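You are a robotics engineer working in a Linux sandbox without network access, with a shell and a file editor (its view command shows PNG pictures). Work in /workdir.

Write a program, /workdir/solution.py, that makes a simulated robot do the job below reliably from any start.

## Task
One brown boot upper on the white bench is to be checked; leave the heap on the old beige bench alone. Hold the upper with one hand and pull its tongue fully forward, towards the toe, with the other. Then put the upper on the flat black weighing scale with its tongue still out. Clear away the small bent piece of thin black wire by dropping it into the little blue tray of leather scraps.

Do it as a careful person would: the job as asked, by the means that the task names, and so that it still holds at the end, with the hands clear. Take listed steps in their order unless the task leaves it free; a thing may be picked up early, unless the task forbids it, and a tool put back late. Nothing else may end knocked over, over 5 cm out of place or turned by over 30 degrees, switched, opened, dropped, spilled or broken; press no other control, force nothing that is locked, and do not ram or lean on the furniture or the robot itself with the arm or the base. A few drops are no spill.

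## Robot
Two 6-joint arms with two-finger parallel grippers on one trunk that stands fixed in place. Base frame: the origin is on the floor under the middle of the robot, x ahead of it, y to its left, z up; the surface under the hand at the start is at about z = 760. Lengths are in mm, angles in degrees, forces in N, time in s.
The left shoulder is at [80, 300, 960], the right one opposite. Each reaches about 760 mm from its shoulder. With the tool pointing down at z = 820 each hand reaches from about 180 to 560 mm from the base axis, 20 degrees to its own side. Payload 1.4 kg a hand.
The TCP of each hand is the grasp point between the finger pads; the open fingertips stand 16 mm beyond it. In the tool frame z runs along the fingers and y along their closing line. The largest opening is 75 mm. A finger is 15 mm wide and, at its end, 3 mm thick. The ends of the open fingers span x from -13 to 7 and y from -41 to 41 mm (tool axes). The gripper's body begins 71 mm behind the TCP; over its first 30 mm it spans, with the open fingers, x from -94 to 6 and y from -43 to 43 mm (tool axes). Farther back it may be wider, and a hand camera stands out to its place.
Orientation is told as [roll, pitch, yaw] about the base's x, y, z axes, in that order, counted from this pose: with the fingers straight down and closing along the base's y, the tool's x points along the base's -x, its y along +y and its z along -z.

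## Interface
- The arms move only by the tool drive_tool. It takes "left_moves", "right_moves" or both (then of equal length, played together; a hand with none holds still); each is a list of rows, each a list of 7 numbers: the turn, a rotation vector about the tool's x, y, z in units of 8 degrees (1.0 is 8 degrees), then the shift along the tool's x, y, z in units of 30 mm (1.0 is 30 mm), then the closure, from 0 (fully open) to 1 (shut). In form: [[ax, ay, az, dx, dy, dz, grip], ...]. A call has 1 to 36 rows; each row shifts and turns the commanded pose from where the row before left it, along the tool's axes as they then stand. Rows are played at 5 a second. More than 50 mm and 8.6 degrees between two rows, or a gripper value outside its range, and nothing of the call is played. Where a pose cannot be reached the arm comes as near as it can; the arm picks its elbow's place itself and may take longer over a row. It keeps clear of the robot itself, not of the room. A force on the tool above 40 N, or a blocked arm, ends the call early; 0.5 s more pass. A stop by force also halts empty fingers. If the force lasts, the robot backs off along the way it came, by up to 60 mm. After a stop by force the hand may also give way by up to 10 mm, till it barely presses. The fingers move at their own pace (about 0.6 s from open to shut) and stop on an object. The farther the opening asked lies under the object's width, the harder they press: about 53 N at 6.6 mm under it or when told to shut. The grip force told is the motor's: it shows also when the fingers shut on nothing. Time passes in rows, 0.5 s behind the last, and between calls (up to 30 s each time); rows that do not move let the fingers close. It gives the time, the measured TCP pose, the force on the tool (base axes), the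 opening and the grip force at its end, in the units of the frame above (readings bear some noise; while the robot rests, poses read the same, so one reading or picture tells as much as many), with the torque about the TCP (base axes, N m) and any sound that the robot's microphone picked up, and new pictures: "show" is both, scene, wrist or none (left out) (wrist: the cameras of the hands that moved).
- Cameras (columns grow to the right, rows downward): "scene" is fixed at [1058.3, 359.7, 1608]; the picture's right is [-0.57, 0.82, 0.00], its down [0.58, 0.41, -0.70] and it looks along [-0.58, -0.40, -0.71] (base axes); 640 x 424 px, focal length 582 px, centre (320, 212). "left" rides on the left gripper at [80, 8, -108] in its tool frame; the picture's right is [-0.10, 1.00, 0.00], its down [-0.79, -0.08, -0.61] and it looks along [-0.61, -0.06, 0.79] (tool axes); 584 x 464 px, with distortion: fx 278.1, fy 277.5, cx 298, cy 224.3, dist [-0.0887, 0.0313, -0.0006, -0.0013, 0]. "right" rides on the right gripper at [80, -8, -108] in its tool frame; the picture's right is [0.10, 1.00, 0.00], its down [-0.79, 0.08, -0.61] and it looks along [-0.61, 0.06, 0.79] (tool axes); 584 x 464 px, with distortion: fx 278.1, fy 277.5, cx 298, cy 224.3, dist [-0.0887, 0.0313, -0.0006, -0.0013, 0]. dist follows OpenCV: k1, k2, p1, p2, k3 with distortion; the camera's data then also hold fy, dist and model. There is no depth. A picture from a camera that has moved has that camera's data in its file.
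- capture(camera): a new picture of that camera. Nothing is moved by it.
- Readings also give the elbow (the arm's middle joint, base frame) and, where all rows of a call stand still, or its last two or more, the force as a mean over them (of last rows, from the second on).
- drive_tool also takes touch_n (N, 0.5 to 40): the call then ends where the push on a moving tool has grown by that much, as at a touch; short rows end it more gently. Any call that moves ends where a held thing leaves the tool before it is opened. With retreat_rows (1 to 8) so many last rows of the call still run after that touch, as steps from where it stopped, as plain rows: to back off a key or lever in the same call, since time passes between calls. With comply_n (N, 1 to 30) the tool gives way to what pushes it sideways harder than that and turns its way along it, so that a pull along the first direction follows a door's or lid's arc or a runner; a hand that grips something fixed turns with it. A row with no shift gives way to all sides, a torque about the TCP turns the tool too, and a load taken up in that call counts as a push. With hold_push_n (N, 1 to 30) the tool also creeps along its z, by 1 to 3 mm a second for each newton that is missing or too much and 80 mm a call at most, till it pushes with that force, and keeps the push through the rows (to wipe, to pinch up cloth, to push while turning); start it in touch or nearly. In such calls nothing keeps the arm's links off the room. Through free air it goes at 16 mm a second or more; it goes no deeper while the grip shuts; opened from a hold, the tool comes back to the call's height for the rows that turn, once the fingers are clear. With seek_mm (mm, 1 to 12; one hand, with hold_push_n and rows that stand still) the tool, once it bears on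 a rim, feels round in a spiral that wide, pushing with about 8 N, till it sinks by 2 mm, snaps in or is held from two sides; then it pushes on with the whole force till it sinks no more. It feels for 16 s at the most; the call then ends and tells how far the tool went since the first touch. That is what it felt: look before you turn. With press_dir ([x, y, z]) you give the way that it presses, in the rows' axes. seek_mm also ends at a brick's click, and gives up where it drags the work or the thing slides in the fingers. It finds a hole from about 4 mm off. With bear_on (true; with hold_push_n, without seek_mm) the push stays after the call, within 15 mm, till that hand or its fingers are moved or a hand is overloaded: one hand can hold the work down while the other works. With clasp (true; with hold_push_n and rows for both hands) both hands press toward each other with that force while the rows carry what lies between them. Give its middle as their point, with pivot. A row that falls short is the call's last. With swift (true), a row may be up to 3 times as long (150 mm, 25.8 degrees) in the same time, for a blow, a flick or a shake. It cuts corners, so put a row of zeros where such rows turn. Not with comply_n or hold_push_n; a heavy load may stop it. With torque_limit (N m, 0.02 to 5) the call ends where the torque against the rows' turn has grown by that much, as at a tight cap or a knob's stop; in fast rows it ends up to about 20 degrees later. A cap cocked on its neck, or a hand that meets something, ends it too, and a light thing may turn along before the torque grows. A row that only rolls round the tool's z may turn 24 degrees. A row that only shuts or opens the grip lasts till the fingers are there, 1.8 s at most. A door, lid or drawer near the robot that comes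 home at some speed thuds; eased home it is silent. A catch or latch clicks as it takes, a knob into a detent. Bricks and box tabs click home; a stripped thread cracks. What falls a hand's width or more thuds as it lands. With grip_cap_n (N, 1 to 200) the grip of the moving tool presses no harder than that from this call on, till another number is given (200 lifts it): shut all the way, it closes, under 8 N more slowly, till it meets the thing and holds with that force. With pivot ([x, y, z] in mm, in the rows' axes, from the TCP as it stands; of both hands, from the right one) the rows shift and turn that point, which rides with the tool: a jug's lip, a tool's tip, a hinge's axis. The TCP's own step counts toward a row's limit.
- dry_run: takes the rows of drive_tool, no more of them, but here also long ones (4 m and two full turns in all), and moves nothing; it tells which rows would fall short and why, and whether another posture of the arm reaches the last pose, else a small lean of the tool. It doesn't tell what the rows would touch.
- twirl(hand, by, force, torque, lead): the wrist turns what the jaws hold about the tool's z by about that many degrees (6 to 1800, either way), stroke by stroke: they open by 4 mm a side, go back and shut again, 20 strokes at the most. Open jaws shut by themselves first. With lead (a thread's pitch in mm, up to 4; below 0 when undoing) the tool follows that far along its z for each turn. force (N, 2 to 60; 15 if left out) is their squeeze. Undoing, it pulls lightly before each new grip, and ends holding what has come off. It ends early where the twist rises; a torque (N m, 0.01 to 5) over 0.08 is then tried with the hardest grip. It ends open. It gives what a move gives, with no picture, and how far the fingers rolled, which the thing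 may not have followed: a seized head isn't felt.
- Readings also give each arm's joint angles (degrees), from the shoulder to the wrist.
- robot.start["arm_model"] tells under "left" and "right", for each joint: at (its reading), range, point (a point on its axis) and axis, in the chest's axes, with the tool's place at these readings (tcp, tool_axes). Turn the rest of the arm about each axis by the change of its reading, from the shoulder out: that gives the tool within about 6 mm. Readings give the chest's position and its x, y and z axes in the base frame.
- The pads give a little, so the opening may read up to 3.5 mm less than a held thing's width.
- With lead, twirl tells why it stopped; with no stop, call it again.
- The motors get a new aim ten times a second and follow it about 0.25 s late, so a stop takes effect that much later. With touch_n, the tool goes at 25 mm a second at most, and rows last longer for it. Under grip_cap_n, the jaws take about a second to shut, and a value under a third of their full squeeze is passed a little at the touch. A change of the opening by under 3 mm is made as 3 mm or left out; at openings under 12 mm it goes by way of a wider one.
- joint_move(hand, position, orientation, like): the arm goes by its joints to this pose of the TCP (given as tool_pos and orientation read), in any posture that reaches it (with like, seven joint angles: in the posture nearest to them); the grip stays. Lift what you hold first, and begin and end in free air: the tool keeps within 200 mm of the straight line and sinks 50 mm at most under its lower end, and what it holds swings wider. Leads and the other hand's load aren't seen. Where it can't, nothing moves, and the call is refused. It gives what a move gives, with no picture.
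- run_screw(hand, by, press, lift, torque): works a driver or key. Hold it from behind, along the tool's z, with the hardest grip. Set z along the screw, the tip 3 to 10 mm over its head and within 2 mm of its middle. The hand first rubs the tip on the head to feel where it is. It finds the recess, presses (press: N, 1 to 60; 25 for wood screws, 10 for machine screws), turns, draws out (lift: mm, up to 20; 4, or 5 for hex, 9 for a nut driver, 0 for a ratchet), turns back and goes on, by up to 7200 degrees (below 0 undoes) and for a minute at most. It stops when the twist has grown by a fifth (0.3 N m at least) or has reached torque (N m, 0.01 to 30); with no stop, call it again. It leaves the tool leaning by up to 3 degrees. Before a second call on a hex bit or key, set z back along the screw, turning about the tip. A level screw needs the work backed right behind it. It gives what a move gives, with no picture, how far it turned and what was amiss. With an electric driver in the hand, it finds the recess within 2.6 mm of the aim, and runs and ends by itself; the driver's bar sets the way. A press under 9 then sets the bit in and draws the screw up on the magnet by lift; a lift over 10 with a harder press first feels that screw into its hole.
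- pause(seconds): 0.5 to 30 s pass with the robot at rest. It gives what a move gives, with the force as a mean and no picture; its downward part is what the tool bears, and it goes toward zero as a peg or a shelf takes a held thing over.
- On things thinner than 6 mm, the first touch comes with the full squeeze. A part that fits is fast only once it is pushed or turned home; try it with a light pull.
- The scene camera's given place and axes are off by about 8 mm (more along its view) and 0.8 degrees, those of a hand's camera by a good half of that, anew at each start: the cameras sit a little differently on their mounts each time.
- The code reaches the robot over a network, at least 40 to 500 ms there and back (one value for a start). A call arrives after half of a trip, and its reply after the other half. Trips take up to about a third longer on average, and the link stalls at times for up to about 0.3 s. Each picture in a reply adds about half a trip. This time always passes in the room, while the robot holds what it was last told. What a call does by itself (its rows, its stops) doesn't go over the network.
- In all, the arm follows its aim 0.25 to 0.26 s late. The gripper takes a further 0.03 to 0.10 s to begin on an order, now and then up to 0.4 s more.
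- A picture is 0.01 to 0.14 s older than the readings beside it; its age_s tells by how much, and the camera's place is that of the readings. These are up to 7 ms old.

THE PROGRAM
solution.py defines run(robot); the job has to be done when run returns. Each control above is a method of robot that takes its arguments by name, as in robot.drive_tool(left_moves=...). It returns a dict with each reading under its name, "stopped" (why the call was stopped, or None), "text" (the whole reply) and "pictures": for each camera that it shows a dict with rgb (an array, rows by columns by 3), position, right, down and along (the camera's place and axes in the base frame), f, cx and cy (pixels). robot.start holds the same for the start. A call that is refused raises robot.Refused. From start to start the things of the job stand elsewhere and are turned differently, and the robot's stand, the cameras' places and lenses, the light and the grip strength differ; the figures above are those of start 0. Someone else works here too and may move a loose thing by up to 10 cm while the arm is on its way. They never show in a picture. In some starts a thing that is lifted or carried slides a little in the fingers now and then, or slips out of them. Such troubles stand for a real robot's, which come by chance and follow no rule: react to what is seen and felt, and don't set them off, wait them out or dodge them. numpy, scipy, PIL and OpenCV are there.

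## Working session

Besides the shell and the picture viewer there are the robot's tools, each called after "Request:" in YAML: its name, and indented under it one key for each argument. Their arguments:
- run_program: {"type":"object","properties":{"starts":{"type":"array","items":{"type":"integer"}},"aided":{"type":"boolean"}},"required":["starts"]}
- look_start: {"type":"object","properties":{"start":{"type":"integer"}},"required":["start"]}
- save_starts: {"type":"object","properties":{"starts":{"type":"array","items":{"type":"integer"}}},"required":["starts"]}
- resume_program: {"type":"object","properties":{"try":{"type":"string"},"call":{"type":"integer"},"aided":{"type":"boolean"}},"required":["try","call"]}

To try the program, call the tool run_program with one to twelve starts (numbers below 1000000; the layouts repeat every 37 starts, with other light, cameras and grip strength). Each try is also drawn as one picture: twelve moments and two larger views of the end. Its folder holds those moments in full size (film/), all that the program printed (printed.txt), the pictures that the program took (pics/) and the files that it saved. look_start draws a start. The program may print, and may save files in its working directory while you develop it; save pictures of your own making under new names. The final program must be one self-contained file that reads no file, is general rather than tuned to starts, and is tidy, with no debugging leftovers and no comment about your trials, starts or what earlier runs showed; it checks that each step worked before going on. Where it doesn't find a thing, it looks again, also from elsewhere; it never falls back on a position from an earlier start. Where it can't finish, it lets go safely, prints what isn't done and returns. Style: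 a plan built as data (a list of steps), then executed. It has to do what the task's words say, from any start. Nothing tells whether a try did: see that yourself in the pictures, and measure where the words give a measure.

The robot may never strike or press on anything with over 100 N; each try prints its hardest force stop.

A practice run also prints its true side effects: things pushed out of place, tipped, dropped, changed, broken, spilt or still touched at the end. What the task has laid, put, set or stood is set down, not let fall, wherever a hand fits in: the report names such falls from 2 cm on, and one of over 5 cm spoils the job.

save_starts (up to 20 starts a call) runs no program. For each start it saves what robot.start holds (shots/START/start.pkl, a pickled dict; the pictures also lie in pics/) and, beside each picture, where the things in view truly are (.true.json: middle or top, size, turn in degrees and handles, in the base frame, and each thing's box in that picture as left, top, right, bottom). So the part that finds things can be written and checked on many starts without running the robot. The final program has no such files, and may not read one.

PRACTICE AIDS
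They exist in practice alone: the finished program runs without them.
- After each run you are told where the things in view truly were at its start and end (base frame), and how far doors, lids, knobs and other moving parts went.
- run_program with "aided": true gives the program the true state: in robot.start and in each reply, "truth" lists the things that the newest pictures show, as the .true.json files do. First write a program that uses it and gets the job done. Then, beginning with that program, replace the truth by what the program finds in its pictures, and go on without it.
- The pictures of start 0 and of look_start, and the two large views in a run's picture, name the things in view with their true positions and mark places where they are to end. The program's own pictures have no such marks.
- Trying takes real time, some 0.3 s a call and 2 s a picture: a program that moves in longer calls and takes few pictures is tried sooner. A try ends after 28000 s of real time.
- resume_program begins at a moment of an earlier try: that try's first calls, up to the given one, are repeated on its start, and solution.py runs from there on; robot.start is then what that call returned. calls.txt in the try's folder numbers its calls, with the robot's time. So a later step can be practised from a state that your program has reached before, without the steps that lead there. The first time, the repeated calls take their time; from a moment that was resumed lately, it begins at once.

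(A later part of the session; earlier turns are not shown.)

View /tmp/tray296.png

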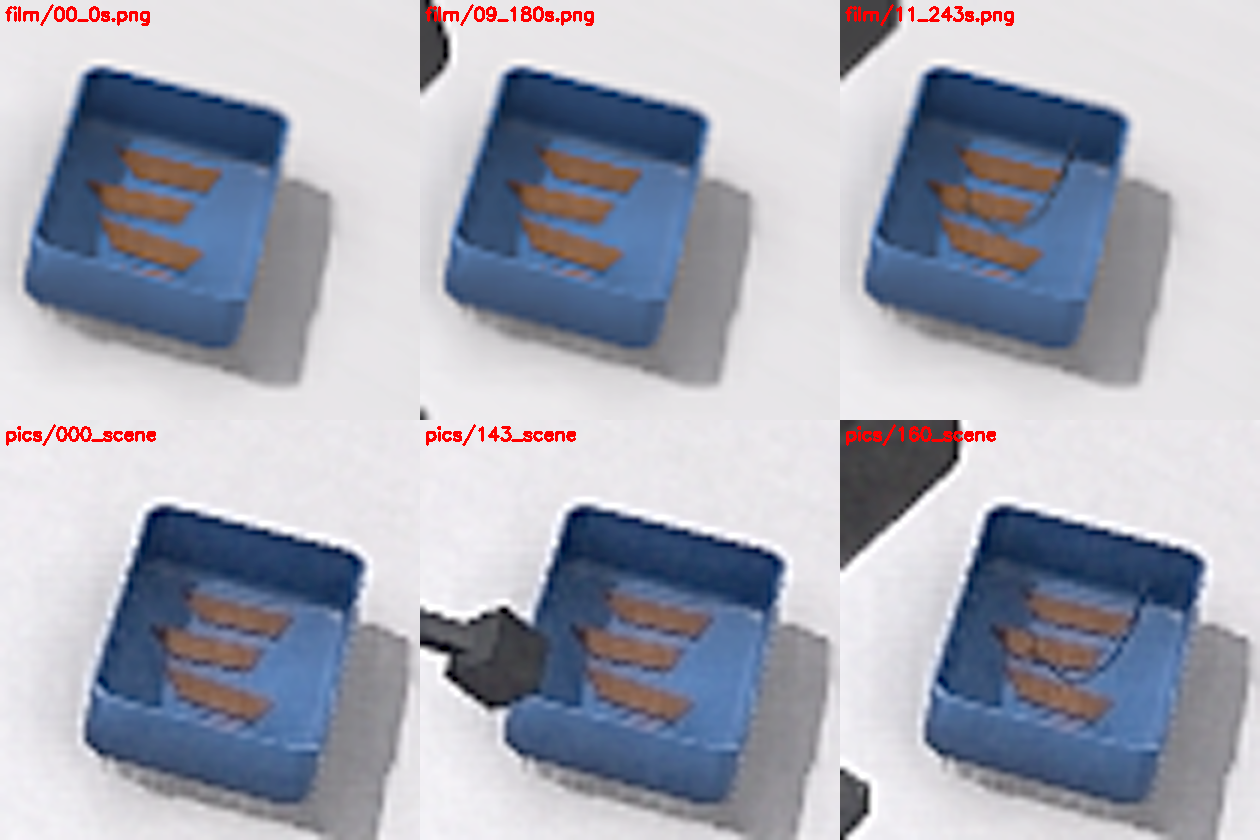

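View /tmp/wrist296.png

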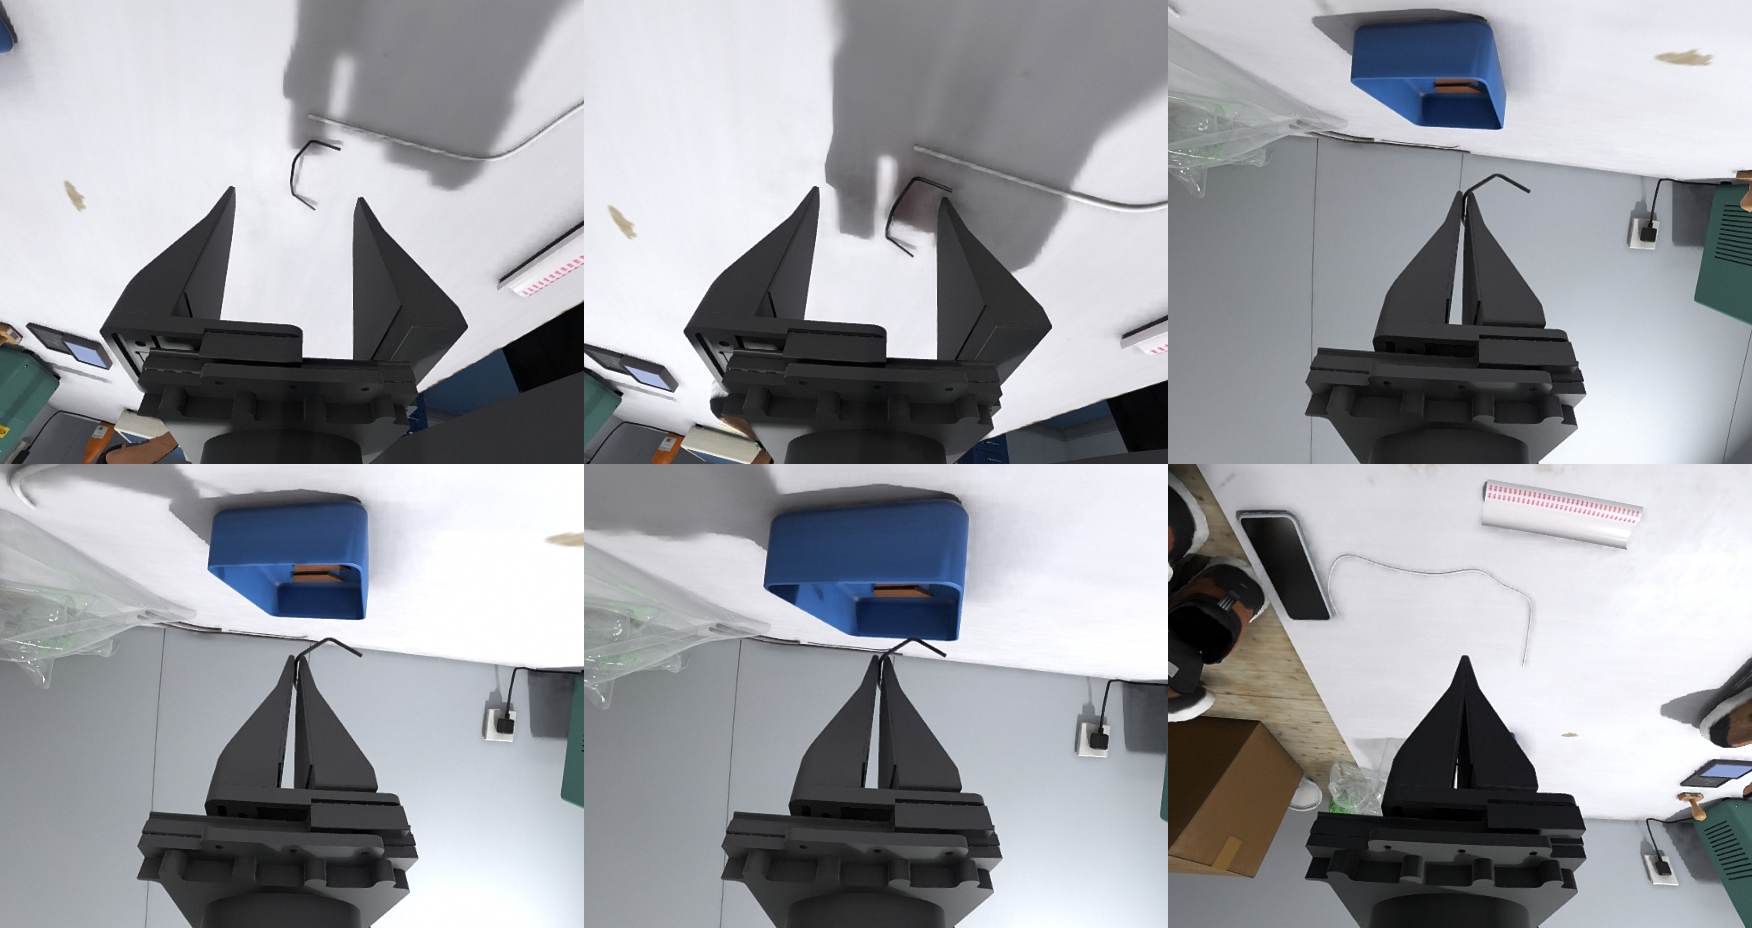

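View /workdir/runs/038_start291/film.png

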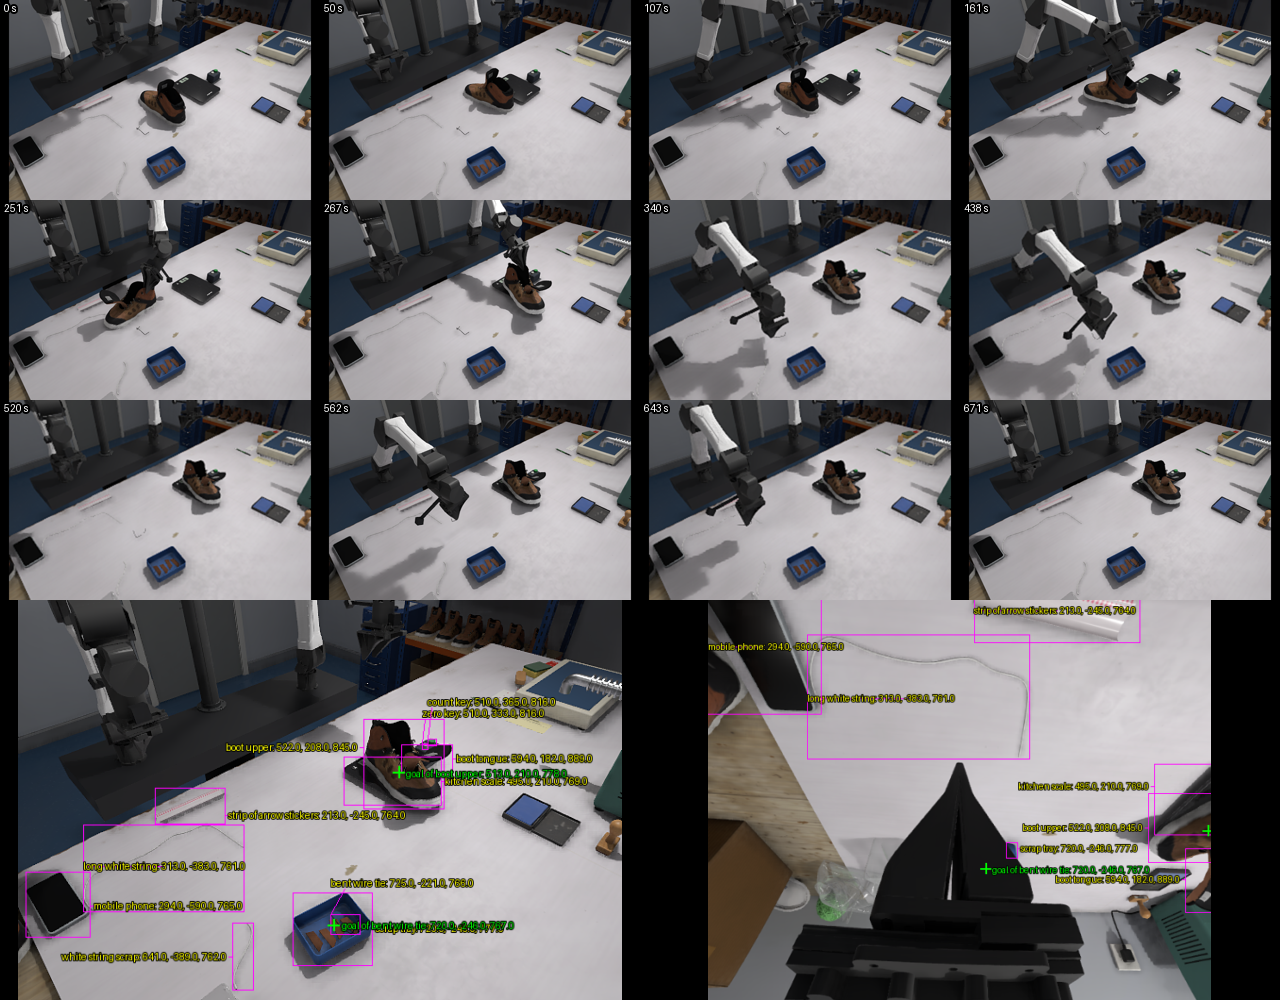

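```bash
cd /workdir; md5sum solution.py runs/038_start*/solution.py | awk '{print $1}' | sort | uniq -c; python3 -m py_compile solution.py && echo compiles; grep -nE "^\s*(import|from) " solution.py; echo ---; grep -nE "\bopen\(|imread|imwrite|pickle|np\.(load|save)|truth|debug|DEBUG|TODO|time\.sleep" solution.py; echo ---; grep -niE "#.*(start [0-9]|trial|earlier run)" solution.py; echo ---; for d in runs/038_start*; do echo "$d: $(tr '\n' '|' < $d/printed.txt)"; done; echo ---; tail -75 solution.py
```

```text
     13 fb3c905b7300cedc78a9adea9288dd67
compiles
10:import copy
11:from collections import namedtuple
12:from contextlib import contextmanager
13:from functools import lru_cache
15:import cv2
16:import numpy as np
17:from scipy import ndimage
18:from scipy.interpolate import CubicSpline
19:from scipy.optimize import least_squares
20:from scipy.spatial import cKDTree
21:from scipy.spatial.transform import Rotation
---
---
---
runs/038_start282: All steps are done and checked.|
runs/038_start290: All steps are done and checked.|
runs/038_start291: Setback in 'bring the upper within the left hand's reach': a move was stopped (stopped in row 2 (right hand): the held thing left the tool; the commanded pose is now the measured one).|Setback in 'pick up the wire': the right hand missed the wire.|Setback in 'pick up the wire': the right hand missed the wire.|Setback in 'pick up the wire': the right hand missed the wire.|Setback in 'pick up the wire': the right hand missed the wire.|Setback in 'pick up the wire': the right hand missed the wire.|Setback in 'drop the wire into the tray': a move was stopped (stopped in row 6 (right hand): the held thing left the tool; the commanded pose is now the measured one).|Setback in 'pick up the wire': a move was stopped (stopped in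 row 1 (right hand): the held thing left the tool; the commanded pose is now the measured one).|All steps are done and checked.|
runs/038_start296: All steps are done and checked.|
runs/038_start297: All steps are done and checked.|
runs/038_start303: All steps are done and checked.|
runs/038_start304: All steps are done and checked.|
runs/038_start311: All steps are done and checked.|
runs/038_start315: All steps are done and checked.|
runs/038_start317: All steps are done and checked.|
runs/038_start320: All steps are done and checked.|
runs/038_start322: All steps are done and checked.|
---
            if self.world.knows("wire"):
                raise Setback("the wire still shows on the bench")

    def wire_done(self):
        return self.wire_dropped and not (self.wire_held() or self.world.knows("wire"))

    def recover(self):
        """Set down the upper if it is held, take the hands away and look at everything anew."""
        for hand in ("right", "left"):
            with tolerating(f"taking the {hand} hand away"):
                if self.held and self.held.hand == hand:
                    if self.is_pinching("boot", hand):
                        with tolerating("setting the upper down"):
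                            self.arms.touch_down(hand)
                    self.let_go()
                elif 0 < self.arms.width(hand) < 35 and not (hand == "right" and self.wire_held()):
                    self.arms.set_width(hand, 45)
                self.arms.park(hand)
        with tolerating("looking round"):
            self.world.find(["boot", "tray"] + ["wire"] * (not self.wire_held()))

    def finish(self):
        """If the wire could not be dropped into the tray, lay it down where it was."""
        if self.wire_held():
            with tolerating("laying the wire down"):
                self.arms.travel("right", hover("right", self.wire_source))
                self.arms.settle("right", raised(self.wire_source, 14))
                self.arms.touch_down("right")
            with tolerating("letting the wire go"):
                self.arms.set_width("right", 35)
                self.arms.park("right")


Step = namedtuple("Step", "title action check setbacks")  # it is given up after so many setbacks
PLAN = [
    [Step("find the upper and the scale", Job.survey, Job.upper_and_scale_found, 2),
     Step("bring the upper within the left hand's reach", Job.fetch_upper, Job.upper_in_reach, 10),
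     Step("hold the upper", Job.hold_upper, Job.upper_held, 8),
     Step("stand it flat in the right hand's reach", Job.present_tongue, Job.upper_stands_ready, 8),
     Step("pull the tongue fully forward", Job.pull_tongue, Job.tongue_out, 6),
     Step("put the upper on the scale", Job.weigh_upper, Job.upper_on_scale, 8),
     Step("leave it there with its tongue out", Job.release_upper, Job.upper_done, 4)],
    [Step("find the wire and the tray", Job.find_wire, Job.wire_and_tray_found, 2),
     Step("pick up the wire", Job.pick_wire, Job.wire_held, 8),
     Step("drop the wire into the tray", Job.drop_wire, Job.wire_done, 6)],
]
REPEATS = 4


def carry_out(job, steps):
    """Take each step till its check holds, starting over after a setback. Return those not done."""
    setbacks = [0] * len(steps)
    while True:
        try:
            for number, step in enumerate(steps):
                for _ in range(REPEATS):
                    if steps[-1].check(job) or step.check(job):
                        break
                    step.action(job)
                if not (steps[-1].check(job) or step.check(job)):
                    raise Setback("the check fails")
            return []
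        except Setback as trouble:
            print(f"Setback in '{step.title}': {trouble}.")
            job.recover()
            setbacks[number] += 1
            if setbacks[number] == step.setbacks:
                return steps[number:]


def run(robot):
    job = Job(robot)
    undone = [step.title for steps in PLAN for step in carry_out(job, steps)]
    job.finish()
    print("Not done: " + "; ".join(undone) + "." if undone else "All steps are done and checked.")
```

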